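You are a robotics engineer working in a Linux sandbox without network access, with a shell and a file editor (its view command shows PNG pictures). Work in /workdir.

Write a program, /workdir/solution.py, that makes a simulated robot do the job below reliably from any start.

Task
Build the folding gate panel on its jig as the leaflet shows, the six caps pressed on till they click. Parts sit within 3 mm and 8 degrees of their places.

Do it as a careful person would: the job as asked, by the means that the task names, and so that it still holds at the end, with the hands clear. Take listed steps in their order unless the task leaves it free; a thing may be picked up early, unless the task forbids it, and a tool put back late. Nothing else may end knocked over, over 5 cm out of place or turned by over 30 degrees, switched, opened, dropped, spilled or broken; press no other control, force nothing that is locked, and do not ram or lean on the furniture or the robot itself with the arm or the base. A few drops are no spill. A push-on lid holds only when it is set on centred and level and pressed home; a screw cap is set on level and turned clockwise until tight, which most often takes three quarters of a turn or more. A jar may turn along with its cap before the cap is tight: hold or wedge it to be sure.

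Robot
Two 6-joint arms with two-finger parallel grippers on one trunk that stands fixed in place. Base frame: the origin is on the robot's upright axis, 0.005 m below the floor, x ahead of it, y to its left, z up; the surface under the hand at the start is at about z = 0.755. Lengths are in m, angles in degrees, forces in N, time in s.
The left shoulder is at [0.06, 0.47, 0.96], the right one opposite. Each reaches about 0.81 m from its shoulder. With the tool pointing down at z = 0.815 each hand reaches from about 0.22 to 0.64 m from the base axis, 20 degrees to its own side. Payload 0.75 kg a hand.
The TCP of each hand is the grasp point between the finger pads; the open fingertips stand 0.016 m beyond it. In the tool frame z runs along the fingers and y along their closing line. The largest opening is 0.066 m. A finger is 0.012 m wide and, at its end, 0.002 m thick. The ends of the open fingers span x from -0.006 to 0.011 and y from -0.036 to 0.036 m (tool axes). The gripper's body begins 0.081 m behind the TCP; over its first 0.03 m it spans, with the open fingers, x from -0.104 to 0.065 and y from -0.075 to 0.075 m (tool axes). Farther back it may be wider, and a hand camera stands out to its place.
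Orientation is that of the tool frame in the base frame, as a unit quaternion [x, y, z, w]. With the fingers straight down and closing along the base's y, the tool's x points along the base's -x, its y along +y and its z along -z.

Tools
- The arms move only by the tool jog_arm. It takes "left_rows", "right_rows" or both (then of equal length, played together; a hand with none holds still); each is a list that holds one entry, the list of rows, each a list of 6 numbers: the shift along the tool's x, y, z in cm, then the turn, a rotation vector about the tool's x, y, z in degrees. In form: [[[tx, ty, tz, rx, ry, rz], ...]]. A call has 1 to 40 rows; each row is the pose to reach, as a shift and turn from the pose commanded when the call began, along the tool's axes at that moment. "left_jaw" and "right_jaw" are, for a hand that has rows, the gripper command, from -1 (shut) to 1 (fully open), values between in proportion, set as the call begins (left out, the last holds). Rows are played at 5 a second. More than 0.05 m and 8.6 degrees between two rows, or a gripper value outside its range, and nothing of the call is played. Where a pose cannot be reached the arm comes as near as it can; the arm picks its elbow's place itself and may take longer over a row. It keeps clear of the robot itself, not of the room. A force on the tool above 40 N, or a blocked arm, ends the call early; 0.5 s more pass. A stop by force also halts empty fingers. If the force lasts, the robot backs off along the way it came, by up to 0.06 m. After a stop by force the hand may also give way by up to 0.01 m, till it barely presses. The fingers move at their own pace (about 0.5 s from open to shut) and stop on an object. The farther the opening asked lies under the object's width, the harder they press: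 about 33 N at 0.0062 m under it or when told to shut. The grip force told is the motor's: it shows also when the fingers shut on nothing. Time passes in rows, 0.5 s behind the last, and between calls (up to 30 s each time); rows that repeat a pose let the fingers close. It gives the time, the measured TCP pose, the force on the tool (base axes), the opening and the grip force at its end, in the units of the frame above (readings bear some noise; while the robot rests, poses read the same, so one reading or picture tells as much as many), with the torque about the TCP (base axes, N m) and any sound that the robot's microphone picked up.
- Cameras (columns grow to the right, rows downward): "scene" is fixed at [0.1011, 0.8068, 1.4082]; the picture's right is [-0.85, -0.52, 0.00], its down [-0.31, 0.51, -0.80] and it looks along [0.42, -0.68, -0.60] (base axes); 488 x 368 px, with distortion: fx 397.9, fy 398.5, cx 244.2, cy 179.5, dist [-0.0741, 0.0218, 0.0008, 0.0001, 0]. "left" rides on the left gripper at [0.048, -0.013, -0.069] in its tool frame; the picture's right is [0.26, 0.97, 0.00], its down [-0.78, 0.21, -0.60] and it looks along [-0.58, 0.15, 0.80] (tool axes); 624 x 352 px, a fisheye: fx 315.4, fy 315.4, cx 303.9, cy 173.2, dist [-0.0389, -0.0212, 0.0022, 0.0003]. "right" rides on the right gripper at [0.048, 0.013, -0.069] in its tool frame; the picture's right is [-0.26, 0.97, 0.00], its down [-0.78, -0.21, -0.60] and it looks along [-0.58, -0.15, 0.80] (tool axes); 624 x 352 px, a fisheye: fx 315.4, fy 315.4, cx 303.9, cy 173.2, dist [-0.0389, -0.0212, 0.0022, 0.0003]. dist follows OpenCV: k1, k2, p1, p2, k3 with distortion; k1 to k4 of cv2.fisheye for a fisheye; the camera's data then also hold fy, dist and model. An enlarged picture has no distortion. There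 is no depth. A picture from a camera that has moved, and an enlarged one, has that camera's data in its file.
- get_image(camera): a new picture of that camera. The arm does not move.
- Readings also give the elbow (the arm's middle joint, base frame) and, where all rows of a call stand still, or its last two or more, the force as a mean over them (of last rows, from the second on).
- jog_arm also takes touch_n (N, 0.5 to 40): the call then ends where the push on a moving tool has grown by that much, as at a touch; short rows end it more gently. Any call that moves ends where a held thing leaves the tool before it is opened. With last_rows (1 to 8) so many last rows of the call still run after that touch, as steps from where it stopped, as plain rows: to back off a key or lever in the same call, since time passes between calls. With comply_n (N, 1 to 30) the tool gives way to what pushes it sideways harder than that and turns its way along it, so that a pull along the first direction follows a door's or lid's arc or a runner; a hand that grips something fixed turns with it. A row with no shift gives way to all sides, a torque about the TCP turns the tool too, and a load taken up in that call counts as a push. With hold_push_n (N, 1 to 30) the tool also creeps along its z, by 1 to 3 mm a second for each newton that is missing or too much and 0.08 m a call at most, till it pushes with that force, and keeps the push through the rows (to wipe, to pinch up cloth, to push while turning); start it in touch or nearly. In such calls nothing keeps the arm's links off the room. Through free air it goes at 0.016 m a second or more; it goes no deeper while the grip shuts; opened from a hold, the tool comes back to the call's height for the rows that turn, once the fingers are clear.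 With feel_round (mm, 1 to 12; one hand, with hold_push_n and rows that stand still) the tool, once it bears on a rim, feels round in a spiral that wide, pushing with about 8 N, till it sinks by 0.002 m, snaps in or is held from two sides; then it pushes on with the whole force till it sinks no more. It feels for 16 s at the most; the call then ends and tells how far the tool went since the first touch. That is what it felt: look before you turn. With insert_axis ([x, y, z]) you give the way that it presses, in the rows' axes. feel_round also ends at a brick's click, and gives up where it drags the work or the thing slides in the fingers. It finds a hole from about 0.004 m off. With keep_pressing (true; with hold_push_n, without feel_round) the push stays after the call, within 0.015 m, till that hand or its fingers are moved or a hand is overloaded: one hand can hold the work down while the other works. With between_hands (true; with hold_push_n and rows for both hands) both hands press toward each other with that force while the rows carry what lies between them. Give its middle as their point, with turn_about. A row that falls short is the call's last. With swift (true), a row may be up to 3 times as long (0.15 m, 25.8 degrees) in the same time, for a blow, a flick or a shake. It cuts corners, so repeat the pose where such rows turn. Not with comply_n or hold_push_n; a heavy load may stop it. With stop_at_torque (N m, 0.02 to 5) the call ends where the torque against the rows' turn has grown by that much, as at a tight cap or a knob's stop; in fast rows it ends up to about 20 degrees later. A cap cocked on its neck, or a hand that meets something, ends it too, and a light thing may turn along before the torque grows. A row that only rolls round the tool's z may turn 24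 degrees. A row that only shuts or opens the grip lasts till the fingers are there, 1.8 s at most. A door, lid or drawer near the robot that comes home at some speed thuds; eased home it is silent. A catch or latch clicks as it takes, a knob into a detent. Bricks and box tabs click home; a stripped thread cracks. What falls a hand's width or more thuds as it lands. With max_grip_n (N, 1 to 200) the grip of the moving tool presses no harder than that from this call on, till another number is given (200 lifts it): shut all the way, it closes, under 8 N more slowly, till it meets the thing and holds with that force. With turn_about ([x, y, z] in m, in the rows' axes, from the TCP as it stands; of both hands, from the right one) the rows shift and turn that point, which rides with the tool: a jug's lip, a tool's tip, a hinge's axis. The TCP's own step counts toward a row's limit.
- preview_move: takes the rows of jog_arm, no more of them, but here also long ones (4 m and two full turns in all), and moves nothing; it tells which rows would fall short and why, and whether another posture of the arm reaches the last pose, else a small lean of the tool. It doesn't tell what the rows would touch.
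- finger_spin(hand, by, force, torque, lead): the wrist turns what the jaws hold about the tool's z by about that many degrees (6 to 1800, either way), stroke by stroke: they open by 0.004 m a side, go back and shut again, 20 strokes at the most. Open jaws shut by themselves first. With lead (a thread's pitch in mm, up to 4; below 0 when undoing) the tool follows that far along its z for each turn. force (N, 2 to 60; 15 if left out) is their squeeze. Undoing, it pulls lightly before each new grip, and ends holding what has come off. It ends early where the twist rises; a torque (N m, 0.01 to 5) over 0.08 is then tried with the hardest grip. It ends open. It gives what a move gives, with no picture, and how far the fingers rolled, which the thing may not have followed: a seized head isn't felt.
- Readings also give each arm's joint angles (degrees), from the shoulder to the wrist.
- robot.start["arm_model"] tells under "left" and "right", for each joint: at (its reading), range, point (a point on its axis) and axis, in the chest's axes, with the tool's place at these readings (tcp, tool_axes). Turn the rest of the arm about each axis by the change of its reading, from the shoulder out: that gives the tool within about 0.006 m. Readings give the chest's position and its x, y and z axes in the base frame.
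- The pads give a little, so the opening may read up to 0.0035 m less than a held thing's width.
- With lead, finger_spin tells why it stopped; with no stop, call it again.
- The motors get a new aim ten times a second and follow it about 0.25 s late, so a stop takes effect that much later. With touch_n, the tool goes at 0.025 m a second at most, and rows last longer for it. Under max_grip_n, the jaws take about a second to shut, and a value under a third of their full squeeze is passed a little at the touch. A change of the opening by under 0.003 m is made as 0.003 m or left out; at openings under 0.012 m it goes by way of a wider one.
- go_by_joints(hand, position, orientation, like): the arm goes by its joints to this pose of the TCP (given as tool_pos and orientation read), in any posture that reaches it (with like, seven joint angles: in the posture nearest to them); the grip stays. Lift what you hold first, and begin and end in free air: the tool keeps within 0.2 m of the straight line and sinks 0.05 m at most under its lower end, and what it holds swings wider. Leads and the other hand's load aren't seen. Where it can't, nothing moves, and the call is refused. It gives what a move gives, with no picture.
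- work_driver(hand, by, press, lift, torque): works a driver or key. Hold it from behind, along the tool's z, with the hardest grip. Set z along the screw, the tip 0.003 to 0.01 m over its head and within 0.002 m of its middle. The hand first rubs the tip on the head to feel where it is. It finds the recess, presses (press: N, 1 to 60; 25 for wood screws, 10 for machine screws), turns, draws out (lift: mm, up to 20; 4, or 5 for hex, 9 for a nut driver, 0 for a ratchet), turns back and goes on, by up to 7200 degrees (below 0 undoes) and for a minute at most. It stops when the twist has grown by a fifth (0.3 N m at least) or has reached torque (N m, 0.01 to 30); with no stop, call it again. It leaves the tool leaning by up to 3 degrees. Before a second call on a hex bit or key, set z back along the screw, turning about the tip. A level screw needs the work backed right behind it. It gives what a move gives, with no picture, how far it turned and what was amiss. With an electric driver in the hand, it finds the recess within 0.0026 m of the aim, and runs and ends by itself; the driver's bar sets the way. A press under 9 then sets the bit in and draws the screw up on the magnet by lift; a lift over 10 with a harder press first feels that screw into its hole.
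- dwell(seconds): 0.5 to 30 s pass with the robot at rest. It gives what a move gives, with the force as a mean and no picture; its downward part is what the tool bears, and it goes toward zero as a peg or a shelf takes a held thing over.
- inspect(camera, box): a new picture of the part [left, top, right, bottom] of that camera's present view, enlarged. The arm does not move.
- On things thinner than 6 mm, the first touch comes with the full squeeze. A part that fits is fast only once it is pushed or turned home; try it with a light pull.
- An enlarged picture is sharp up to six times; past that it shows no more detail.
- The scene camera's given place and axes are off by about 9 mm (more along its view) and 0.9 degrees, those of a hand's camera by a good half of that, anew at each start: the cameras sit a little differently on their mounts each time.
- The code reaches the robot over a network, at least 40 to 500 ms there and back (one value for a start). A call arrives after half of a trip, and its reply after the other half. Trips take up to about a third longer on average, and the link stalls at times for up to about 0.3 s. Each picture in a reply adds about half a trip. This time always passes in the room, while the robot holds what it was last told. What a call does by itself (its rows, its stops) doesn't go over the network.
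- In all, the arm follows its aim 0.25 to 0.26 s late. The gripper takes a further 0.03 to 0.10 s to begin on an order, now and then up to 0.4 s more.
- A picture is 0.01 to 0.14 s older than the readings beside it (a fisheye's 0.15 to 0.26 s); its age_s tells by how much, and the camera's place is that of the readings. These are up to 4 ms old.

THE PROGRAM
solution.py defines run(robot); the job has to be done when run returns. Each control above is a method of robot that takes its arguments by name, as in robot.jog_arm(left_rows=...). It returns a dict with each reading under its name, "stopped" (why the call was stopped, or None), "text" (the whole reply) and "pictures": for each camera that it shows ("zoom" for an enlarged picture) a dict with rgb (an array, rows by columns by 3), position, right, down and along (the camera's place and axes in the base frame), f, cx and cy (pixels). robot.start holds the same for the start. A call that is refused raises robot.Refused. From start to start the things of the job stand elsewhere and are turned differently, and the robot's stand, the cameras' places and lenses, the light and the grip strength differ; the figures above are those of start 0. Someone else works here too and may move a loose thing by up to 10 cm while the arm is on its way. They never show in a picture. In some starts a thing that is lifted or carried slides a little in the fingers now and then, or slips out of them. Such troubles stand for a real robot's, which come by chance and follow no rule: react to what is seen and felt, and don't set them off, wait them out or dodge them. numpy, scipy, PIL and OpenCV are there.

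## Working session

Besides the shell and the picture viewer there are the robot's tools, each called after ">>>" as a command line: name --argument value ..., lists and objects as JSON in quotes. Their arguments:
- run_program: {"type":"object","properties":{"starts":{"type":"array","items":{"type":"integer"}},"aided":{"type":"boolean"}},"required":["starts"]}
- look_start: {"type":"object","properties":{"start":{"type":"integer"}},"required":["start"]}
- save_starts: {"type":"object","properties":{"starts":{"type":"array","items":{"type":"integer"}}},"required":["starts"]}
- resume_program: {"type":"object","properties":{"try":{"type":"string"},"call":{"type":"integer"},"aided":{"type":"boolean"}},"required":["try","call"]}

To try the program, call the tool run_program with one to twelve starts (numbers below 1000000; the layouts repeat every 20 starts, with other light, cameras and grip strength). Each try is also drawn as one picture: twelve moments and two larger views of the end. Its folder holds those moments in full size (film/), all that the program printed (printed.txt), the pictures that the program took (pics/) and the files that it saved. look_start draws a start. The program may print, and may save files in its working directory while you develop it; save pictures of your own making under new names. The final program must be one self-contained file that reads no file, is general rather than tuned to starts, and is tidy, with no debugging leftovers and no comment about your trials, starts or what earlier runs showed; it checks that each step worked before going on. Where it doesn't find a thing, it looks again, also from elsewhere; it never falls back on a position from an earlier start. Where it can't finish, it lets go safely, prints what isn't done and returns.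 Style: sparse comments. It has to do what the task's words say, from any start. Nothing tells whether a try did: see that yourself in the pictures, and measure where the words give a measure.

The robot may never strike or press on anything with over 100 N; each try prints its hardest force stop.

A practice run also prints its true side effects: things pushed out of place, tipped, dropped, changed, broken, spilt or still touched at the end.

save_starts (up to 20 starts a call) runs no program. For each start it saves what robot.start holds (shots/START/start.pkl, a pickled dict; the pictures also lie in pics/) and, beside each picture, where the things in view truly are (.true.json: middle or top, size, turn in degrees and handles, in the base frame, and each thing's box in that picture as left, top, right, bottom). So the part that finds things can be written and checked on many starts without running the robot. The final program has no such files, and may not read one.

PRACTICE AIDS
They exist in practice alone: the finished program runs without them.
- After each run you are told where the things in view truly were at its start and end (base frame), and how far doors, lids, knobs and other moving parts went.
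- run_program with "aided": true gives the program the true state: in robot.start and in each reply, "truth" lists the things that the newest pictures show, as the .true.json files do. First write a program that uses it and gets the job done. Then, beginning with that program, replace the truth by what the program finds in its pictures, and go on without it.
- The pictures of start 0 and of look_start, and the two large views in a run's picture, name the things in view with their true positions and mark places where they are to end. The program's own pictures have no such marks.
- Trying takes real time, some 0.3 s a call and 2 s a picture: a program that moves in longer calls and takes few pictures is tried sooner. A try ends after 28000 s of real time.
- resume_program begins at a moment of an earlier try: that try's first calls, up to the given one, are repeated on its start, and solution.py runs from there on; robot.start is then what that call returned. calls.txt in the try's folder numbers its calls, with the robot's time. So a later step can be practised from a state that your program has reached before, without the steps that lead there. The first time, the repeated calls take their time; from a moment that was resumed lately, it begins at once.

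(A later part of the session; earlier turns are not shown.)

```bash
cd /workdir; cat src/e_plan.py
```

```text
# ---------------------------------------------------------------- planning

OPEN, WIDTH = 28.0, 16.0
RELAY = 3.0
TILTS = np.array([-45, -35, -20, -10, 0, 10, 20, 27, 35, 40, 45]) * DEG
# The fingers' lowest corner over the foot of a part: as liked, and at most.
DEPTH = {'post': (3.0, 7.0), 'slat': (-4.0, 0.8), 'spacer': (-3.0, 0.8), 'cap': (3.0, 6.0)}
MOST_DROP = {'post': 2.0, 'slat': 5.0, 'spacer': 7.0, 'cap': 1.5}
# A part that is let go leaning like this falls on to its foot.
LEANING = shift(z=3.0) @ spin('y', 20 * DEG)
ROLLS = {'post': (4, 9, 14, 20), 'slat': (3, 7)}


def hand_cloud():
    clouds = []
    for side, opening in itertools.product((-1, 1), (WIDTH + 1, OPEN)):
        rings = np.reshape(finger_piece(FINGER, side, opening), (-1, 4, 3))
        clouds += [np.linspace(rings[0], rings[1], 7), np.linspace(rings[1], rings[2], 3), rings[3:],
                   (rings[0] + rings[0, ::-1]) / 2]
    for solid in (Solid(points, UNSEEN) for points in PALM):
        clouds.append(np.linspace(solid.points[solid.edges[:, 0]], solid.points[solid.edges[:, 1]], 7))
    return np.unique(np.concatenate([c.reshape(-1, 3) for c in clouds]).round(1), axis=0)


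HAND = hand_cloud()


def grips(kind):
    """Tool poses in the axes of a part, and their costs. Steep ones are for a part that lies on its side."""
    tools = tool_pose(0, 0, 0, 90 * DEG, TILTS)
    height = DEPTH[family(kind)][0] - apply(tools, [[FINGER[0, 1], 0, 16], [FINGER[0, 2], 0, 16]])[..., 2].min(-1)
    ahead = (3.1 - 4 * np.sin(2 * TILTS)) * np.cos(TILTS) + 16 * np.sin(TILTS)
    found = [(shift(0, offset - ahead, height) @ tools, (offset / 30) ** 2)
             for offset in (range(-60, 61, 12) if is_bar(kind) else [0])]
    pinch = shift(-3.1, 0, -13.3)
    if kind == 'cap':
        found += [(tool_pose(0, 0, z, 90 * DEG, TILTS + side * DEG) @ pinch, cost)
                  for side in (-90, 90) for z, cost in ((7, 0), (10, 0.75))]
    if kind == 'post':
        found += [(tool_pose(0, y, 23.5, 0, TILTS + side * DEG) @ pinch, 6)
                  for side in (-90, 0, 90) for y in (-PIN_Y, PIN_Y)]
    return np.concatenate([poses for poses, _ in found]), np.repeat([cost for _, cost in found], len(TILTS))


def by_the_pin(grip):
    return abs(grip[..., 1, 1]) > 0.5


def stances(kind):
    """The ways in which a part can be turned and still be the same, with their costs; a bar may also roll a little."""
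    if is_bar(kind):
        rolls = np.multiply(ROLLS[family(kind)], DEG)
        yaw, roll = [g.ravel() for g in np.meshgrid([0, np.pi], np.r_[0, rolls, -rolls])]
        return spin('z', yaw) @ spin('y', roll), 6 * abs(roll) / rolls[-1]
    return spin('z', np.arange(0, 360, 10) * DEG), np.zeros(36)


def rate(bench, arm, tools, relief, most_lift, sight=0.5, spare=0.0):
    """The cost of working at these tool poses, and how far each must be raised to clear what lies there."""
    cost, lift = np.full(tools.shape[:-2], np.inf), np.zeros(tools.shape[:-2])
    near = (tools[..., 2, 2] < -0.6) & (abs(tools[..., 2, 1]) < 0.4)
    q = arm.joints(tools[near])
    room = np.minimum(joint_room(arm.hand, q), arm.room(raised(tools[near], 45.0)) + 3 * DEG) + bench.daring + spare
    near[near], q, room = room > 0, q[room > 0] / DEG, room[room > 0]
    if near.any():
        points = apply(tools[near], HAND)
        margin = np.clip(0.7 + 0.1 * (10 - HAND[:, 2]), 0.7, 7)
        lift[near] = np.maximum(0, (relief.under(points) + margin - points[..., 2]).max(-1))
        aslant = abs(np.arcsin(tools[near][:, 2, 0]) - 30 * DEG) / (25 * DEG)
        cost[near] = (np.exp(-room / (3 * DEG)) + (np.maximum(0, -q[:, 2] - 25) / 20) ** 2
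                      + (np.maximum(0, 30 - q[:, 4]) / 12) ** 2 + 0.1 * lift[near] + 0.3 * intrusion(bench, points)
                      + sight * aslant ** 1.5 + 3 * abs(tools[near][:, 2, 1]))
    cost[lift > most_lift] = np.inf
    return cost, lift


def options(bench, arm, kind, pose, relief, purpose, chosen):
    """For each grip, the cost, the stance and the lift of the best way to take, lay or fit a part at a pose."""
    turns, extra = stances(kind)
    most = np.ptp(DEPTH[family(kind)]) if purpose == 'take' else MOST_DROP[family(kind)]
    cost, lift = rate(bench, arm, pose @ turns @ chosen[:, None], relief, most if pose[2, 2] > 0.7 else 0.5,
                      2.0 if purpose == 'fit' else 0.5)
    cost += np.where(by_the_pin(chosen)[:, None], np.where(extra > 0, np.inf, 6.0 * (purpose == 'fit')), extra)
    best = np.arange(len(chosen)), cost.argmin(1)
    return cost[best], turns[best[1]], lift[best]


def rests(bench, part):
    """Poses on the jig and the trays where a part can lie level for a while, to be taken anew."""
    others = [b for b in bench.bodies if b is not part]
    exact, wide = Relief(others), Relief(others, 14 if is_bar(part.kind) else 18)
    half = part.solids[0].points[:, 1].max()
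    line = np.linspace(-half, half, 57) if is_bar(part.kind) else np.zeros(1)
    places = [(x, y, yaw * DEG) for x in np.linspace(-1, 1, 9) for y in np.linspace(-1, 1, 7)
              for yaw in np.arange(0, 180, 22.5 if is_bar(part.kind) else 180)]
    poses = []
    for board, (x, y, yaw) in itertools.product(bench.all('jig', 'tray'), places):
        pose = board.pose @ level(*(board.solids[0].points.max(0)[:2] - 25) * [x, y], 0, yaw)
        points = apply(pose, np.outer(line, [0, 1, 0]))
        top = wide.under(points).max()
        borne = line[exact.under(points) > top - 0.5]
        flat = top < TABLE_Z + DECK + 1
        if len(borne) and (flat or family(part.kind) == 'slat' and top < TABLE_Z + DECK + 23) and (
                not is_bar(part.kind) or borne.min() < -40 and borne.max() > 40):
            poses.append(raised(pose, top - TABLE_Z))
    return poses


class Planner:
    """Weighs the ways to bring a part to a goal, at once or by laying it down and taking it anew."""

    def __init__(self, bench, part):
        self.bench, self.part, (self.grips, self.dislike) = bench, part, grips(part.kind)
        self.relief = Relief([b for b in bench.bodies if b is not part], 2)
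        self.take = self.costs(part.pose, 'take') + part.failures + 3 * RELAY * part.toppled

    def costs(self, pose, purpose):
        """By arm and grip."""
        return self.dislike / 2 + [options(self.bench, arm, self.part.kind, pose, self.relief, purpose, self.grips)[0]
                                   for arm in self.bench.arms]

    def best(self, last, stops):
        """The costs of the first carry, and its stop if any, given the costs of the last putting down."""
        total, rest = self.take + last, None
        for pose in stops:
            first = self.take + self.costs(pose, 'lay') + (1 + self.part.moves) * RELAY
            if first.min() + last.min() < total.min():
                both = first + (self.costs(pose, 'take') + last).min()
                if both.min() < total.min():
                    total, rest = both, pose
        return total, rest

    def stand_up(self):
        """The same for setting a part upright that lies on its side."""
        spots = rests(self.bench, self.part)
        spots = np.array(spots[::len(spots) // (60 if is_bar(self.part.kind) else 10) + 1] or [np.eye(4)])[:, None]
        upright = (spots @ headings(self.part.kind) @ LEANING).reshape(-1, 4, 4)
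        last = np.array([self.costs(pose, 'lay') for pose in upright])
        total, rest = self.best(last.min(0), (spots @ on_its_side(self.part.kind)).reshape(-1, 4, 4))
        return total, upright[last.reshape(len(last), -1)[:, total.argmin()].argmin()] if rest is None else rest


def plan(bench, parts, goal):
    """The next carry toward a goal: (part, arm, grip, where to lay it down on the way or None)."""
    planners = [Planner(bench, part) for part in parts]
    last = {planner: planner.costs(goal, 'fit') for planner in planners}
    planner = min(planners, key=lambda p: (p.take + last[p]).min())
    total, rest = planner.take + last[planner], None
    handiest = min(planners, key=lambda p: p.take.min() + p.part.moves)
    if total.min() > handiest.take.min() + last[handiest].min() + RELAY:
        relay = (handiest.stand_up() if handiest.part.toppled else
                 handiest.best(last[handiest], rests(bench, handiest.part)))
        if relay[0].min() < total.min():
            planner, (total, rest) = handiest, relay
    if not np.isfinite(total.min()):
        bench.daring = 2 * DEG
        raise Trouble(f'no arm can bring a {planner.part.kind} to its place')
    arm, grip = np.unravel_index(total.argmin(), total.shape)
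    DEV.say('PLAN', planner.part.kind, bench.arms[arm].hand, 'tilt %.0f off %.0f%s cost' % (np.arctan2(planner.grips[grip][2, 0], -planner.grips[grip][2, 2]) / DEG, apply(planner.grips[grip], TIPS[0])[1], 'pin' * bool(by_the_pin(planner.grips[grip]))), total.min(), '' if rest is None else 'rest %s' % untwist(inv(bench.jig.pose) @ rest)[[0, 1, 2, 5]])  # DEV
    return planner.part, bench.arms[arm], planner.grips[grip], rest


def plan_press(bench, cap):
    """The arm, the tool's pose in the cap's axes and the point of the fingertips with which to press on a cap."""
    tilt, heading = [g.ravel() for g in np.meshgrid(np.r_[TILTS[TILTS > 0], 50 * DEG], np.arange(0, 360, 10) * DEG)]
    point = np.array([FINGER[0, 1], 0, FINGER[0, 0]])
    poses = tool_pose(0, 0, CAP_TOP, heading, tilt) @ shift(*-point)
    relief = Relief([b for b in bench.bodies if b is not cap], 2)
    costs = []
    for arm in bench.arms:
        q = np.nan_to_num(arm.joints(cap.pose @ poses))
        costs.append(rate(bench, arm, cap.pose @ poses, relief, 0.0, 0.0)[0] + abs(tilt - 20 * DEG) + abs(q[:, 3])
                     + 0.5 * abs(q - arm.q).max(1))
    if not np.isfinite(np.min(costs)):
        raise Trouble('no arm can press on the cap')
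    arm, best = np.unravel_index(np.argmin(costs), np.shape(costs))
    DEV.say('PLAN press', bench.arms[arm].hand, 'tilt %.0f cost %.1f' % (tilt[best] / DEG, np.min(costs)))  # DEV
    return bench.arms[arm], poses[best], point
```

```bash
cd /workdir; cat src/f_task.py
```

```text
# ---------------------------------------------------------------- the job

# Aims toward the shoulder and across. A part that bears on a pin drifts outward, so they begin on the near side.
SEARCH = np.array([[0.4, 0], [0.9, 0], [0.4, 1.1], [0.4, -1.1], [-0.7, 0], [1.8, 0], [0.4, 0]])


class Slot:
    """A place in the panel: a nest for a post, or the pins (post, end) that a part goes on."""

    def __init__(self, kind, height, *pins):
        self.kind, self.height, self.pins = kind, height, pins
        self.part, self.done, self.failures = None, False, 0


def leaflet():
    lower, upper = POST_TOP, POST_TOP + LAYER
    return [[Slot('post', 0.0, (post, 0)) for post in (-1, 1, 0)],
            [Slot('spacer', lower, pin) for pin in ((-1, 1), (1, -1))],
            [Slot('riveted slat', lower, (post, -1), (post + 1, 1)) for post in (-1, 0)],
            [Slot('plain slat', upper, (post, 1), (post + 1, -1)) for post in (-1, 0)],
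            [Slot('spacer', upper, pin) for pin in ((-1, -1), (1, 1))],
            [Slot('cap', upper + LAYER, pin) for pin in itertools.product((-1, 0, 1), (-1, 1))]]


def key_points(kind):
    return np.array([[0, -HOLE_Y, 0], [0, HOLE_Y, 0]] if is_bar(kind) else [[0.0, 0, 0]])


class Job(Bench):
    def __init__(self, robot):
        super().__init__(robot)
        self.steps = leaflet()

    def post(self, number):
        return next(slot.part for slot in self.steps[0] if slot.pins[0][0] == number)

    def pin(self, post, end):
        """The foot of the post under a pin."""
        feet = apply(self.post(post).pose, [[0, -PIN_Y, 0], [0, PIN_Y, 0]])
        return max(feet, key=lambda foot: end * foot @ self.jig.pose[:3, 1])

    def guides(self, slot):
        return [self.post(post) for post, end in slot.pins if end]

    def seat(self, slot):
        if slot.kind == 'post':
            return self.jig.pose @ shift(PITCH * slot.pins[0][0], 0, DECK)
        pins = np.array([self.pin(*pin) for pin in slot.pins])
        along = pins[-1] - pins[0]
        return level(*pins.mean(0)[:2], TABLE_Z + DECK + slot.height, np.arctan2(-along[0], along[1]))

    def find(self, arm, part, doubt):
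        before = part.pose
        if not self.follow(arm, part, doubt):
            self.lose(part)
            raise Trouble(f'the {part.kind} is not where it should be')
        if norm(untwist(inv(before) @ part.pose)[3:]) > 20 * DEG:
            raise Trouble(f'the {part.kind} lies another way round')

    def lose(self, part):
        self.bodies.remove(part)
        if part.slot:
            part.slot.part, part.slot.done = None, False
        self.leads.append(part.place[:2])

    def take(self, part, arm, grip):
        kind, relief = part.kind, Relief([b for b in self.bodies if b is not part], 2)
        _, (stance,), (lift,) = options(self, arm, kind, part.pose, relief, 'take', grip[None])
        tool = raised(part.pose @ stance @ grip, lift)
        where = inv(part.pose) @ tool
        arm.jaw = 50.0
        self.travel(arm, self.above(arm, tool, 70))
        self.find(arm, part, 4)
        clear = apply(part.pose, part.solids[0].points)[:, 2].max() - apply(part.pose @ where, HAND)[:, 2].min() + 6
        arm.jaw = OPEN
        arm.glide(raised(part.pose @ where, clear), 12, poised=True)
        self.find(arm, part, 2)
        if part.kind != kind:
            raise Trouble('the slat is of the other sort')
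        part.failures += 1
        arm.settle(raised(part.pose @ where, clear), TIPS, 2.5, 4)
        arm.glide(raised(part.pose @ where, 2.5), 6, poised=True)
        arm.settle(part.pose @ where, TIPS, 1.0, 0.8, tries=5)
        DEV.say('TAKE miss', arm.misses(part.pose @ where, TIPS)[0], 'push', arm.push)  # DEV
        hold = inv(arm.pose()) @ part.pose @ stance
        arm.set_jaw(0.0, rows=2)
        if not (1.5 < arm.opening < 8 if by_the_pin(grip) else 10 < arm.opening < 19):
            self.lose(part)
            raise Trouble(f'the fingers missed the {kind}')
        arm.held, arm.width, part.rides = part, arm.opening, True
        arm.hold = shift(y=-apply(hold @ grip, TIPS[0])[1]) @ hold
        part.moves += 1
        self.rise(arm, 40.0, 8)
        if not self.follow(arm, part, 2):
            raise Trouble(f'the {kind} is not to be made out in the fingers')
        part.failures -= 1

    def above(self, arm, tool, height):
        heights = np.arange(height, 25, -5.0)
        tools = raised(tool, heights)
        return tools[np.minimum(arm.room(tools), 0).argmax()]

    def put(self, arm, seat, mouth=0.0, guides=()):
        """Brings the held part to its seat, where the guides begin to lead it `mouth` mm higher up."""
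        part = arm.held
        relief = Relief([b for b in self.bodies if b is not part], 2)
        turns, extra = stances(part.kind)
        tools = seat() @ turns @ inv(arm.hold)
        cost, lifts = rate(self, arm, tools, relief, MOST_DROP[family(part.kind)] + 4, spare=2 * DEG)
        best = np.argmin(cost + extra + 0.1 * np.nan_to_num(abs(arm.joints(tools) - arm.q).max(1)))
        if not np.isfinite(cost[best]):
            raise Trouble(f'the {part.kind} cannot be set down as it is held')
        aside = np.zeros(2)

        def goal(height):
            return shift(*aside, height) @ seat() @ turns[best] @ inv(arm.hold), apply(arm.hold, key_points(part.kind))

        def lower(*heights):
            for height in heights:
                if arm.push < 2:
                    arm.nudge(arm.best_shift(*goal(height))[0], free=False)
                    DEV.say('  DOWN %.1f' % height, arm.misses(*goal(height)).ravel(), 'push', arm.push)  # DEV

        def entered():
            self.follow(arm, part, 1)
            DEV.say('SEEN', arm.misses(*goal(mouth)).ravel())  # DEV
            return arm.misses(*goal(mouth))[:, 2].max() < -2.3

        def slide_in():
            """Slides a post whose one end is in its nest toward that end."""
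            nonlocal aside
            misses = arm.misses(*goal(0.0))
            low, high = np.argsort(misses[:, 2])
            if misses[high, 2] - misses[low, 2] < 2:
                return False
            toward = (low - high) * part.pose[:2, 1]
            aside = toward * np.clip((misses[low, :2] + aside) @ toward + 2.5, 1.0, 4.5)
            tool, ends = goal(0.5)
            arm.nudge(arm.best_shift(tool, np.array([ends[high], ends.mean(0)]))[0], free=False)
            DEV.say('  SLIDE', aside, arm.misses(*goal(0.5)).ravel(), 'push', arm.push)  # DEV
            return True
        approach = goal(0.0)[0]
        if guides and not is_bar(part.kind):
            approach = shift(*-22 * approach[:2, 0] / norm(approach[:2, 0]) * (approach[2, 0] > 0.2)) @ approach
        self.travel(arm, self.above(arm, approach, 60))
        for guide in guides:
            guide.loosen(0.2 if is_bar(part.kind) else 0.6)
        self.follow(arm, part, 1.5)
        if self.jig.astray:
            raise Trouble('the jig is not where it should be')
        DEV.say('  guides', *[untwist(inv(self.jig.pose) @ g.pose)[:2] for g in guides])  # DEV
        arm.clicked = False
        for aside in SEARCH @ spin('z', np.pi + arm.q[0])[:2, :2].T:
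            top = max(mouth, lifts[best])
            arm.glide(goal(top + 7)[0], 12, poised=True)
            self.follow(arm, part, 1)
            arm.settle(*goal(top + 3), 0.7 if guides else 0.9 if mouth else 2.5)
            DEV.say('SETTLED', arm.misses(*goal(top + 3)).ravel(), 'play %.2f' % (arm.play[0, 1] / DEG))  # DEV
            if not mouth:
                break
            lower(mouth - 1.5, mouth - 5)
            if arm.clicked or entered() or not guides and any(slide_in() and entered() for _ in range(3)):
                break
            arm.glide(raised(arm.pose(), 6.0), 6)
        else:
            raise Trouble(f'the {part.kind} does not go on')
        lowest = lifts[best] + SNAP * (part.kind == 'cap' and mouth > 0)
        lower(*np.arange(lowest - 0.5, max(mouth - 7, lowest), 6)[::-1])
        self.let_go(arm)

    def lay(self, arm, pose):
        """Lays the held part down, to be taken again."""
        part = arm.held
        self.put(arm, lambda: pose)
        part.pose = pose @ inv(LEANING) if 0.7 < pose[2, 2] < 0.99 else pose
        self.find(arm, part, 2)

    def in_place(self, arm, part, pose, guides=()):
        """Whether a look shows a part at its seat. If not, the part is left where it seemed to be."""
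        part.pose = pose
        part.loosen(*((1.5, 3) if is_bar(part.kind) else (0.7, 0)))
        for guide in guides:
            guide.loosen(0.4)
        views = arm.views(WIDE, NARROW)
        seen = self.look(arm, 4, views) and max(part.match, self.coloured(arm, views[1], part)) > 0.55
        off = apply(inv(pose) @ part.pose, key_points(part.kind)) - key_points(part.kind)
        DEV.say('PUT %.2f %.2f/%.0f col %.2f' % (part.match, part.detail, part.edges, self.coloured(arm, views[1], part)), off.ravel())  # DEV
        if not seen or abs(off[:, :2]).max() > 3.5 or off[:, 2].max() > (7 if guides else 4):
            return False
        part.pose = level(*part.place[:2], pose[2, 3], yaw_of(part.pose))
        return True

    def confirm(self, arm, part, pose, guides):
        """Makes sure, if need be from elsewhere, that a part sits where it should."""
        for turn in (None, 0.0, 0.8):
            if turn is not None:
                self.hover(arm, pose()[:3, 3], 200, turn)
            if self.in_place(arm, part, pose(), guides):
                return
        if part.slot or part.match < 0.5:
            self.lose(part)
        raise Trouble(f'the {part.kind} does not lie as it should')

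    def let_go(self, arm):
        if arm.held:
            arm.held.pose, arm.held.rides = arm.pose() @ arm.hold, False
        arm.held = None
        arm.set_jaw(OPEN, rows=2)
        self.rise(arm, 45.0, 8)
        arm.set_jaw(50.0)

    def carry(self, slot):
        """Brings one part to a slot, or a stage nearer to it. One that lies in the way there comes first."""
        spares, seat = self.spare(slot.kind), self.seat(slot)
        part, arm, grip, rest = plan(self, [p for p in spares if norm(p.place - seat[:3, 3]) < 25] or spares, seat)
        if arm.seen_at is None:
            return self.ready(arm)
        self.take(part, arm, grip)
        if rest is not None:
            return self.lay(arm, rest)
        guides = self.guides(slot)
        self.put(arm, lambda: self.seat(slot), PIN_TOP - slot.height if guides else NEST_TOP - DECK, guides)
        home = slot.kind != 'cap' or arm.clicked
        self.confirm(arm, part, lambda: raised(self.seat(slot), 0.0 if home else SNAP), guides)
        slot.part, part.slot, slot.done = part, slot, home
        DEV.say('DONE', slot.kind, slot.pins)  # DEV

    def press_home(self, slot):
        """Presses on a cap with the shut fingertips till it clicks."""
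        cap = slot.part
        arm, where, point = plan_press(self, cap)

        def goal(height):
            return raised(cap.pose @ where, height), point[None]
        arm.jaw = 50.0
        self.travel(arm, self.above(arm, goal(0.0)[0], 30))
        if not self.in_place(arm, cap, raised(self.seat(slot), SNAP), self.guides(slot)):
            return self.confirm(arm, cap, lambda: raised(self.seat(slot), SNAP), self.guides(slot))
        arm.jaw = 0.0
        arm.glide(goal(6.0)[0], 6, poised=True)
        arm.settle(*goal(4.0), 1.3, 2.0)
        arm.clicked = False
        for height in (0.0, -2.5):
            if arm.push < 1.5:
                arm.nudge(arm.best_shift(*goal(height))[0], free=False)
                DEV.say('  DOWN %.1f' % height, arm.misses(*goal(0.0)).ravel(), 'push', arm.push)  # DEV
        try:
            arm.press(point)
        finally:
            if arm.clicked:
                slot.done, cap.pose = True, level(*cap.place[:2], self.seat(slot)[2, 3])
        self.rise(arm, 45.0, 12)
        arm.jaw = 50.0
        if not slot.done:
            raise Trouble('the cap did not click')

    def lay_down(self, arm):
        """Gets rid of a part after a mishap: at a free place, or else on what lies under it."""
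        part = arm.held
        part.failures += 1
        relief = Relief([b for b in self.bodies if b is not part], 2)
        try:
            self.rise(arm)
            tools = stances(part.kind)[0] @ inv(arm.hold)
            poses = [pose @ attitude for pose in rests(self, part) for attitude in (np.eye(4), *on_its_side(part.kind))]
            rest = min(poses, default=part.pose, key=lambda pose: rate(self, arm, pose @ tools, relief, 4)[0].min()
                       + norm(pose[:3, 3] - part.place) / 200)
            self.lay(arm, rest)
        finally:
            if arm.holding:
                points = apply(arm.pose(), np.r_[HAND, apply(arm.hold, part.solids[0].points)])
                arm.glide(raised(arm.pose(), 1 + (relief.under(points) - points[:, 2]).max()), 8)
                self.let_go(arm)
                self.lose(part)

    def empty_hands(self):
        for arm in self.arms:
            part = arm.held
            if arm.holding:
                self.lay_down(arm)
            elif arm.jaw < 50:
                if part:
                    part.pose = arm.pose() @ arm.hold
                    self.lose(part)
                self.let_go(arm)

    def next_slot(self, step):
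        """The far places come first, while there is still room to lay parts down on the way."""
        tray = next(self.all(tray)[0] for tray in TRAYS if step[0].kind in STOCK[tray])
        shoulder = SHOULDER[self.nearest_arm(tray.place).hand]
        return max([slot for slot in step if not slot.done],
                   key=lambda slot: (-(slot.failures // 3), bool(slot.part), norm(self.seat(slot)[:3, 3] - shoulder)))

    def fill(self, step):
        kind, last = step[0].kind, None
        for _ in range(10 + 5 * len(step)):
            slot = None
            try:
                self.empty_hands()
                if not any(slot.part and not slot.done for slot in step):
                    self.survey(kind)
                DEV.checkpoint(self)  # DEV
                slot = self.next_slot(step)
                if slot.part:
                    self.press_home(slot)
                else:
                    self.carry(slot)
            except Trouble as trouble:
                if str(trouble) != last:
                    print(f'Trying again: {trouble}.')
                last = str(trouble)
                DEV.say('TROUBLE', trouble)  # DEV
                if slot:
                    slot.failures += 1
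            if all(slot.done for slot in step):
                return
        raise Trouble(f'a {kind} could not be fitted')

    def build(self):
        for step in self.steps:
            if not all(slot.done for slot in step):  # DEV
                self.fill(step)  # DEV
            continue  # DEV
            self.fill(step)

    def withdraw(self):
        for step in [self.empty_hands] + [lambda arm=arm: self.park(arm) for arm in self.arms]:
            try:
                step()
            except Trouble as trouble:
                print(f'While withdrawing: {trouble}.')


def run(robot):
    job = Job(robot)
    try:
        job.build()
    except Trouble as trouble:
        print(f'Giving up: {trouble}.')
    job.withdraw()
    left = [slot.kind for slot in itertools.chain(*job.steps) if not slot.done]
    print('Not fitted: ' + ', '.join(f'{left.count(kind)} x {kind}' for kind in PARTS if kind in left)
          if left else 'The panel is built and all six caps have clicked.')
```

```bash
cd /workdir; cat src/d_map.py
```

```text
# ---------------------------------------------------------------- the bench

TABLE_Z = 755.0
CLEAR = TABLE_Z + 110
TRAYS = ('post tray', 'slat tray')
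STOCK = {'slat tray': ('plain slat', 'riveted slat', 'cap'), 'post tray': ('post', 'spacer')}
SIGHTS = (((0, 0), 0), ((-70, -40), 0.7), ((-30, 60), -0.7), ((110, -90), 0.7), ((110, 90), -0.7),
          ((-130, 140), 0), ((-130, -140), 0))
PARTS = {'post': 3, 'riveted slat': 2, 'plain slat': 2, 'spacer': 4, 'cap': 6}


def motion(jig, other):
    """From one pose of the jig to another, the short way round."""
    return min([other.pose @ spin('z', a) @ inv(jig.pose) for a in (0, np.pi)], key=lambda T: abs(yaw_of(T)))


class Relief:
    """Heights of some bodies on a 1 mm grid."""

    CORNER = np.array([-200.0, -1300.0])

    def __init__(self, bodies, margin=0):
        self.grid = np.full((1300, 2600), TABLE_Z, np.float32)
        clouds = [apply(body.pose, solid.points) for body in bodies for solid in body.solids]
        for cloud in sorted(clouds, key=lambda c: c[:, 2].max()):
            corners = (cloud[:, :2] - self.CORNER)[:, ::-1].round().astype(np.int32)
            cv2.fillConvexPoly(self.grid, cv2.convexHull(np.ascontiguousarray(corners)), cloud[:, 2].max())
        if margin:
            self.grid = cv2.dilate(self.grid, cv2.getStructuringElement(cv2.MORPH_ELLIPSE, (2 * margin + 1,) * 2))

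    def under(self, points):
        cells = np.clip((points[..., :2] - self.CORNER).round(), 0, np.subtract(self.grid.shape, 1)).astype(int)
        return self.grid[cells[..., 0], cells[..., 1]]


class Bench:
    """The map of the things on the table, and the two arms that look at them."""

    def __init__(self, robot):
        calibration = Calibration()
        self.arms = [Arm(robot, hand, calibration) for hand in SIDE]
        self.bodies, self.jig = [], None
        self.parked, self.leads, self.surveyed = set(), [], False
        self.daring, self.misfits = 0.0, 0

    def all(self, *kinds):
        return [body for body in self.bodies if body.kind in kinds or family(body.kind) in kinds]

    def nearest_arm(self, place):
        return min(self.arms, key=lambda arm: norm(SHOULDER[arm.hand][:2] - place[:2]))

    def park(self, arm):
        if arm not in self.parked:
            self.rise(arm)
            rest = backward(arm.hand, tool_pose(350, 470 * SIDE[arm.hand], 1080, 0, 10 * DEG))
            arm.swing(self.route(arm, np.r_[rest[:5], arm.q[5]]))
            self.parked.add(arm)

    def rise(self, arm, lift=None, step=20.0):
        """Lifts the tool straight up, by default clear of all parts, and draws it in where the arm is too short."""
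        tool = arm.pose()
        lift = CLEAR - tool[2, 3] if lift is None else lift
        inward = (SHOULDER[arm.hand] - tool[:3, 3])[:2]
        if lift > 15:
            goals = shift(*(np.arange(0, 80, 4)[:, None] * inward / norm(inward)).T, lift) @ tool
            arm.glide(goals[np.minimum(arm.room(goals), -3 * DEG).argmax()], step)

    def travel(self, arm, tool):
        """Takes one arm to a pose above the table, with the other out of its way."""
        for other in self.arms:
            if other is not arm:
                self.park(other)
        self.parked.discard(arm)
        q = arm.joints(tool)
        if joint_room(arm.hand, q) < -4 * DEG:
            raise Trouble(f'the {arm.hand} arm cannot reach there')
        self.rise(arm, min(CLEAR, tool[2, 3]) - arm.pose()[2, 3])
        arm.swing(self.route(arm, q))

    def route(self, arm, goal):
        """Stops for a move by the joints, drawn in and up as far as the hand and its load need to pass clear."""
        points = np.r_[np.concatenate(PALM), [[0, 0, 16]]]
        if arm.held:
            points = np.r_[points, apply(arm.hold, arm.held.solids[0].points)]
        for share in np.linspace(0, 1, 7):
            stops = np.array([arm.q, arm.q, goal, goal])
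            stops[1:3, 1:3] += share * (np.array([-5, 0]) * DEG - stops[1:3, 1:3])
            swept = apply(arm.pose(np.r_[np.linspace(stops[1], stops[2], 25), stops[::3]]), points)
            lowest, beyond = swept[..., 2].min(1), intrusion(self, swept, 15) if self.jig else np.zeros(27)
            if lowest.min() > min(lowest[-2:].min() - 3, TABLE_Z + 90) and beyond.max() < beyond[-2:].max() + 3:
                break
        return stops[1:] if share else [goal]

    def hover(self, arm, place, height, turn=0.0):
        """Puts the camera where it looks down on a place, which it sees best just ahead of the fingers."""
        outward = place[:2] - SHOULDER[arm.hand][:2]
        bearing = np.arctan2(outward[1], outward[0])
        aside, back = [g.ravel() for g in np.meshgrid(np.arange(-90, 91, 10) * DEG, np.arange(0.25 * height, 500, 20))]
        heading = bearing + aside
        tools = tool_pose(place[0] - back * np.cos(heading), place[1] - back * np.sin(heading),
                          TABLE_Z + height - 85, heading, 35 * DEG)
        q = arm.joints(tools)
        cost = (back / 50 + abs(aside - turn) + 0.3 * abs(q - arm.q).max(1) + 100 * (joint_room(arm.hand, q) < 0)
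                + (intrusion(self, tools[:, None, :3, 3], 60) if self.jig else 0))
        self.travel(arm, tools[np.nanargmin(cost)])

    def hand(self, arm, traced=False):
        hand = Body('hand', arm.pose(), hand_solids(arm.opening, traced))
        hand.rides = not traced
        return hand

    def look(self, arm, reach=0.0, views=None):
        """Corrects the arm's pose, the map and the hold on a part by new pictures. Tells whether they fit the map."""
        views = views or arm.views(WIDE, NARROW)
        sought = {body: body.doubt for body in self.bodies if body.doubt.size}
        camera, doubt = arm.pose() @ arm.mount, arm.camera_doubt()
        good = (self.register(arm, views, camera, doubt, sought, reach)
                or self.register(arm, views, camera, 3 * doubt, sought, 3 * reach))
        if self.jig.edges > 80 and self.jig.detail < 0.42:
            found = self.refind_jig(arm, views, camera, doubt)
            if found is not None:
                good = self.register(arm, views, found, 0.3 * doubt, sought, reach)
        for body in self.bodies:
            body.loosen(0)
        self.misfits = 0 if good and not any(board.astray for board in self.all('jig', 'tray')) else self.misfits + 1
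        return good

    def register(self, arm, views, camera, doubt, sought, reach):
        """One try at fitting the map to the pictures. Only the bodies sought keep their new poses."""
        if arm.held:
            arm.held.pose = camera @ inv(arm.mount) @ arm.hold
        height = max(camera[2, 3] - TABLE_Z, 100)
        reach = max(reach, 3, 1.5 * norm([doubt[0] + height * doubt[4], doubt[1] - height * doubt[3]]))
        before = [body.pose for body in self.bodies]
        for body in self.bodies:
            body.doubt = sought.get(body, body.loosen(0 if body is self.jig else 0.15 if body.slot else 0.7).doubt)
        hand = self.hand(arm)
        hand.pose = camera @ inv(arm.mount)
        found = fit(self.bodies + [hand], camera, doubt, views, reach)
        fixed = [body for body in self.bodies if not body.rides]
        edges, matched = sum(b.edges for b in fixed), sum(b.edges * b.match for b in fixed)
        good = matched > max(20, 0.45 * edges - 50)
        if good:
            arm.found_at(found, min(1.0, matched / 200))
        if arm.held and arm.held.match > 0.6:
            arm.hold = arm.mount @ inv(found) @ arm.held.pose
        for body, pose in zip(self.bodies, before):
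            if not (good and body in sought and body.match > 0.35):
                body.pose = pose
        if arm.held:
            arm.held.pose = arm.pose() @ arm.hold
        DEV.looked(arm, self, 'look', arm.hand[0], 'reach %.0f match %.0f/%.0f jig %.2f %.2f' % (reach, matched, edges, self.jig.match, self.jig.detail), 'cam', untwist(inv(camera) @ found) / [1, 1, 1, DEG, DEG, DEG])  # DEV
        return good

    def refind_jig(self, arm, views, camera, doubt):
        """Seeks the jig by itself, since it may have been pushed. Gives the camera's pose if that fits better."""
        trials = []
        for x, y in ((0, 0), (-12, 0), (12, 0), (0, -12), (0, 12)):
            jig = Body('jig', self.jig.pose @ shift(x, y)).loosen(5)
            hand = self.hand(arm)
            hand.pose = camera @ inv(arm.mount)
            cover = [Body(b.kind, hand.pose @ arm.hold if b.rides else b.pose) for b in self.all(*PARTS)]
            trials.append((jig, fit([jig, hand] + cover, camera, doubt, views, 12, traced=1)))
        jig, found = max(trials, key=lambda trial: trial[0].quality)
        DEV.say('  jig %.2f %.2f -> %.2f %.2f' % (self.jig.match, self.jig.detail, jig.match, jig.detail), untwist(inv(self.jig.pose) @ jig.pose)[[0, 1, 5]] / [1, 1, DEG])  # DEV
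        if jig.quality < max(0.55, self.jig.quality + 0.15):
            return None
        self.move_jig(motion(self.jig, jig))
        return found

    def move_jig(self, moved):
        for body in self.bodies:
            if body is self.jig or body.slot:
                body.pose = moved @ body.pose

    def get_bearings(self, arm, last_seen):
        """Finds the open fingers and the jig in the camera of an arm whose pose is only roughly known."""
        arm.set_jaw(66.0)
        side = SIDE[arm.hand]
        places = [last_seen.place] * 3 if last_seen else [[470, 60 * side], [470, 480 * side], [250, 850 * side]]
        for place, turn in zip(places, (0.6 * side, 0.0, -0.6 * side)):
            self.hover(arm, np.array(place, float), 400, turn)
            views = arm.views(WIDE, NARROW, MEDIUM)
            hand = self.hand(arm, traced=True)
            camera = fit([hand], hand.pose @ arm.mount, np.diag([4, 4, 4, 0.004, 0.004, 0.004]), views[1:2], 12)
            DEV.say('fingers', hand.match, hand.edges, untwist(inv(arm.mount) @ inv(hand.pose) @ camera)[:3], arm.white)  # DEV
            if hand.match < 0.6:
                continue
            arm.mount = inv(hand.pose) @ camera
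            trials = []
            for pose in spot('jig', views[0], camera, [hand], TABLE_Z, camera[:2, 3], 550, 4):
                jig = Body('jig', pose).loosen(30)
                found = fit([jig, self.hand(arm)], camera, arm.camera_doubt(), views[1:], 45)
                trials.append((jig.match * (jig.edges > 150), jig, found))
            DEV.say('jig', [(round(j.match, 2), round(j.edges)) for _, j, _ in trials])  # DEV
            match, jig, found = max(trials, key=lambda t: t[0], default=(0, None, None))
            if match > 0.6:
                if not self.jig:
                    self.jig = jig.loosen(0)
                    self.bodies.append(jig)
                arm.found_at(motion(jig, self.jig) @ found, 0.5)
                self.look(arm, views=views[1:])
                self.discover_trays(arm, views[::2])
                return True
        return False

    def ready(self, arm):
        if arm.seen_at is None and not self.get_bearings(arm, self.jig):
            raise Trouble(f'the {arm.hand} camera does not find the jig')

    def try_out(self, arm, views, trials, reach, instead=None):
        """The one of some trial bodies that can be fitted to the pictures best, if any fits."""
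        for body in trials:
            near = [b for b in self.bodies if b is not instead
                    and norm(b.place - body.place) < b.solids[0].radius + body.solids[0].radius + 60]
            fit([body, self.hand(arm)] + near, arm.pose() @ arm.mount, np.zeros((6, 0)), views,
                np.clip(3 * abs(body.doubt).max(), 1.5, reach), traced=1)
        body = max(trials, key=lambda b: b.quality - 3 / (b.edges + 10))
        DEV.event('try', kind=body.kind, pose=body.pose, all=[(round(b.match, 2), round(b.edges)) for b in trials])  # DEV
        return body.loosen(0) if body.match > 0.55 and body.edges > 25 else None

    def follow(self, arm, part, doubt):
        """Corrects a part's pose by a look; where it fits badly, tries how else it may lie. Tells if it was seen."""
        def unfix(body, scale, upward=0.0):
            return body.slacken(arm.pose(), scale * doubt) if part.rides else body.loosen(scale * doubt, upward)
        views, before = arm.views(WIDE, NARROW), arm.pose() @ arm.hold if part.rides else part.pose
        unfix(part, 1)
        DEV_hold = arm.hold  # DEV
        good = self.look(arm, 2.5 * doubt, views)
        if min(part.match, part.detail) < (0.59 if is_bar(part.kind) else 0.75):
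            trials = [unfix(Body(part.kind, before), 0.3), unfix(Body(part.kind, before), 3, 5)]
            trials += [unfix(Body(part.kind, pose), 2 / doubt) for pose in self.other_poses(arm, part)]
            best = self.try_out(arm, views, trials, 12, part)
            DEV.say('  retry %.2f %.2f' % (part.match, part.detail), *([best.match, best.detail, trials.index(best) if best in trials else -1, best.middle - part.middle] if best else []))  # DEV
            if best and best.quality > part.quality + (0.08 if part.rides else 0.05):
                part.pose, arm.hold = best.pose, inv(arm.pose()) @ best.pose
                part.match, part.detail = best.match, best.detail
        self.sort_slats(arm, views[1])
        DEV.say('  %s %.2f %.2f/%d w %.0f' % ('load' if part.rides else 'part', part.match, part.detail, part.edges, arm.opening), untwist(inv(DEV_hold) @ arm.hold if part.rides else inv(before) @ part.pose) / [1, 1, 1, DEG, DEG, DEG])  # DEV
        return (good or part.rides) and part.match > 0.5

    def other_poses(self, arm, part):
        poses = list(part.pose @ shift(y=np.array([-7.0, 7, -14, 14, -22, 22]))) if is_bar(part.kind) else []
        if part.rides:
            tips = arm.pose() @ shift(*TIPS[0])
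            moves = [shift(-4.0), shift(4.0), shift(z=4.0), spin('y', -25 * DEG), spin('y', 25 * DEG)]
            return poses or tips @ moves @ inv(tips) @ part.pose
        relief = Relief([b for b in self.bodies if b is not part], 3)
        yaw = np.arctan2(-part.pose[0, 1], part.pose[1, 1])
        ray = part.middle - apply(arm.pose(), arm.mount[:3, 3])
        for floor in {self.floor(part.kind, level(*part.middle + aside, yaw), relief) for aside in turned([(9, 0)])}:
            x, y, _ = part.middle + ray / ray[2] * (floor + part.solids[0].middle[2] - part.middle[2])
            pose = level(x, y, floor, yaw)
            if self.floor(part.kind, pose, relief) == floor:
                poses += [pose, *pose @ on_its_side(part.kind)]
        return poses

    def sort_slats(self, arm, view):
        """Tells the slats apart by the colour of the brass rivet."""
        camera = arm.pose() @ arm.mount
        patch = np.dstack([*np.mgrid[-4:4.1:0.5, -12:12.1:0.5], np.full((17, 49), 8)])
        for slat in self.spare('slat'):
            pixels = view.pixels(apply(inv(camera) @ slat.pose, patch))
            middle = pixels[::8, 16:33:8].reshape(-1, 2)
            shown = view.shows(middle) & (cast([self.hand(arm)], camera, view.rays(middle))[2] < 0)
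            if shown.all() and slat.match > 0.6 and not (arm.held or slat.moves):
                tints = tint(view.colours(pixels))
                brassy = np.sort(tints[..., 1] * (tints[..., 0] > 0), axis=None)[-24]
                DEV.event('rivet', value=brassy, pose=slat.pose)  # DEV
                slat.kind = 'riveted slat' if brassy > 0.12 else 'plain slat'
                slat.solids = SHAPES[slat.kind]

    def floor(self, kind, pose, relief):
        """The height at which a part comes to rest there."""
        line = SHAPES[kind][0].points.max(0) * [0.3, 0.9, 0] * np.linspace(-1, 1, 41)[:, None]
        return relief.under(apply(pose, line * is_bar(kind))).max()

    def discover_trays(self, arm, views):
        camera, view = arm.pose() @ arm.mount, views[0]
        face = np.dstack([*np.mgrid[-110:110:4, -110:110:4], np.full((55, 55), 20)])
        for pose in spot('post tray', view, camera, [self.hand(arm)], TABLE_Z, camera[:2, 3],
                         1.6 * (camera[2, 3] - TABLE_Z), 4, self.all('jig', 'tray')):
            green = likeness(view.colours(view.pixels(apply(inv(camera) @ pose, face))), [GREEN]).mean()
            kinds = [kind for kind in TRAYS if not self.all(kind)
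                     and (self.all('post') or (green > 0.04) == (kind == 'post tray'))]
            if kinds and all(norm(b.place - pose[:3, 3]) > 190 for b in self.all('jig', 'tray')):
                trials = [Body(kind, pose @ spin('z', a)).loosen(25) for kind in kinds for a in (0, 90 * DEG)]
                tray = self.try_out(arm, views, trials, 25)
                if tray and tray.match > 0.7 and tray.edges > 60 and self.visible(arm, view, tray) > 0.6:
                    self.bodies.append(tray)

    def visible(self, arm, view, body):
        """The share of a body's top that is in the picture and not behind the hand."""
        camera = arm.pose() @ arm.mount
        grid = np.array(list(itertools.product(np.linspace(-1, 1, 7), np.linspace(-1, 1, 7), [1])))
        pixels = view.pixels(apply(inv(camera) @ body.pose, grid * body.solids[0].points.max(0)))
        return np.mean(view.shows(pixels) & (cast([self.hand(arm)], camera, view.rays(pixels))[2] < 0))

    def coloured(self, arm, view, body):
        """How much of what should show of a body has its colour."""
        camera, solid = arm.pose() @ arm.mount, body.solids[0]
        grid = np.array(list(itertools.product(np.linspace(-0.8, 0.8, 11), np.linspace(-0.8, 0.8, 21), [1])))
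        pixels = view.pixels(apply(inv(camera) @ body.pose, grid * solid.points.max(0)))
        _, stuff, owner = cast(self.bodies + [self.hand(arm)], camera, view.rays(pixels))
        shown = view.shows(pixels) & (owner == self.bodies.index(body)) & (stuff == solid.stuff)
        return likeness(view.colours(pixels[None]), [solid.stuff])[0, shown].sum() / max(shown.sum(), 20)

    def discover(self, arm, views):
        """Adds to the map what the pictures show and it still lacks."""
        camera = arm.pose() @ arm.mount
        eye, hand = camera[:3, 3], self.hand(arm)
        height = eye[2] - TABLE_Z
        if len(self.all('tray')) < 2:
            self.discover_trays(arm, views)
        for kinds, tray, z in ((['post'], 0, TRAY), (['plain slat', 'riveted slat'], 1, 20.5), (['spacer'], 0, 20.0),
                               (['cap'], 1, TRAY)):
            relief = Relief([b for b in self.bodies if not b.rides], 3)
            if not self.lacking(*kinds) or not self.all(TRAYS[tray]):
                continue
            for pose in spot(kinds[0], views[0], camera, [hand], TABLE_Z + z, eye, 1.25 * height, 10):
                if not self.lacking(*kinds) or self.taken(kinds[0], pose):
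                    continue
                rest = self.floor(kinds[0], pose, relief)
                on_tray = (abs(apply(inv(self.all(TRAYS[tray])[0].pose), pose[:3, 3])[:2]) < 105).all()
                drops = {round(pose[2, 3] - rest)} | ({0} if on_tray else set())
                ray = pose[:3, 3] + [0, 0, SHAPES[kinds[0]][0].middle[2]] - eye
                poses = [shift(*(-ray / ray[2] * drop)) @ pose @ shift(y=along) for drop in drops
                         for along in ((0, -12, 12) if is_bar(kinds[0]) else (0,))]
                body = self.try_out(arm, views, [Body(self.lacking(*kinds)[0], p).loosen(7) for p in poses], 7)
                if body and not self.taken(body.kind, body.pose):
                    self.bodies.append(body)
                    if not self.lacking(*kinds) and not self.surveyed:
                        self.orient_tray(arm, views, body.kind)
        self.sort_slats(arm, views[-1])

    def orient_tray(self, arm, views, kind):
        """A tray's outline is much the same every way round, but its bars lie lengthways and off its middle."""
        bars = self.all(family(kind))
        for tray in self.all(family(kind) + ' tray'):
            row = level(*np.mean([b.place[:2] for b in bars], axis=0), TABLE_Z, yaw_of(bars[0].pose))
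            trials = [Body(tray.kind, row @ spin('z', angle) @ shift(31.5)).loosen(8) for angle in (0, np.pi)]
            best = self.try_out(arm, views, trials, 8, tray)
            if best and norm(best.place - tray.place) < 30:
                tray.pose = best.pose

    def taken(self, kind, pose):
        """Whether a mapped part is already there."""
        for body in self.all(*PARTS):
            size = body.solids[0].points.max(0)[:2] + 4
            if ((abs(apply(inv(body.pose), pose[:3, 3])[:2]) < size).all() and not body.rides
                    and (body.slot is None or family(body.kind) == family(kind))):
                return True
        return False

    def lacking(self, *kinds):
        return [kind for kind in kinds or PARTS if len(self.all(kind)) < PARTS[kind]]

    def spare(self, kind):
        return [body for body in self.all(kind) if not body.slot]

    def inspect(self, place, turn=0.0, height=230.0):
        arm = self.nearest_arm(place)
        try:
            self.ready(arm)
            self.hover(arm, place, height, turn)
        except Trouble as trouble:
            print(f'Looking elsewhere: {trouble}.')
            return
        if arm.jaw < 66:
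            arm.set_jaw(66.0)
        views = arm.views(MEDIUM, NARROW)
        for tray in self.all('tray'):
            tray.loosen(4)
        if self.look(arm, 8, views):
            self.discover(arm, views)

    def start_afresh(self):
        """Maps the table anew, for when the pictures no longer fit the map. What is fitted stays on the jig."""
        jig, bodies = self.jig, self.bodies
        self.bodies, self.jig, self.misfits = [], None, 0
        if not any(self.get_bearings(arm, jig) for arm in self.arms[::-1]):
            self.bodies, self.jig = bodies, jig
            raise Trouble('the jig is not to be seen')
        self.surveyed = False
        for body in bodies:
            if body.slot:
                body.pose = motion(jig, self.jig) @ body.pose
                self.bodies.append(body)

    def survey(self, kind):
        """Looks around till the map holds the jig, the trays and a spare part of that kind."""
        if not self.jig or self.misfits > 2:
            self.start_afresh()
        for turn, place in itertools.product((0, 0.9), self.leads):
            if self.lacking():
                self.inspect(place, turn)
        self.leads = []
        bearing = np.arctan2(*self.jig.place[1::-1])
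        for angle in (-90, 90, 130, -130, -50, 50):
            if len(self.all('tray')) < 2:
                self.inspect(apply(level(*self.jig.place, bearing + angle * DEG), [280, 0, 0]), height=360)
        if len(self.all('tray')) < 2:
            raise Trouble('a tray is not to be seen')
        for tray, kinds in STOCK.items():
            for offset, turn in SIGHTS[:3]:
                if not self.surveyed and (self.lacking(*kinds) or not turn):
                    self.inspect(self.all(tray)[0].place[:2] + offset, turn)
        self.surveyed = True
        boards = sorted(self.all('jig', 'tray'), key=lambda board: kind not in STOCK.get(board.kind, ()))
        for board, (offset, turn) in itertools.product(boards, SIGHTS):
            if not self.spare(kind):
                self.inspect(board.place[:2] + offset, turn)
        if not self.spare(kind):
            raise Trouble(f'no spare {kind} is to be seen')


def intrusion(bench, points, margin=0.0):
    """How far each set of points reaches past the back of the jig, where the leaflet stands."""
    ahead = np.r_[bench.jig.place[:2] / norm(bench.jig.place[:2]), 0]
    back = (apply(bench.jig.pose, bench.jig.solids[0].points) @ ahead).max()
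    depth = points @ ahead - back - 25 + margin - 0.2 * (points[..., 2] - TABLE_Z)
    return np.maximum(0, np.minimum(depth, 330 - abs(points @ [-ahead[1], ahead[0], 0]))).max(-1)
```

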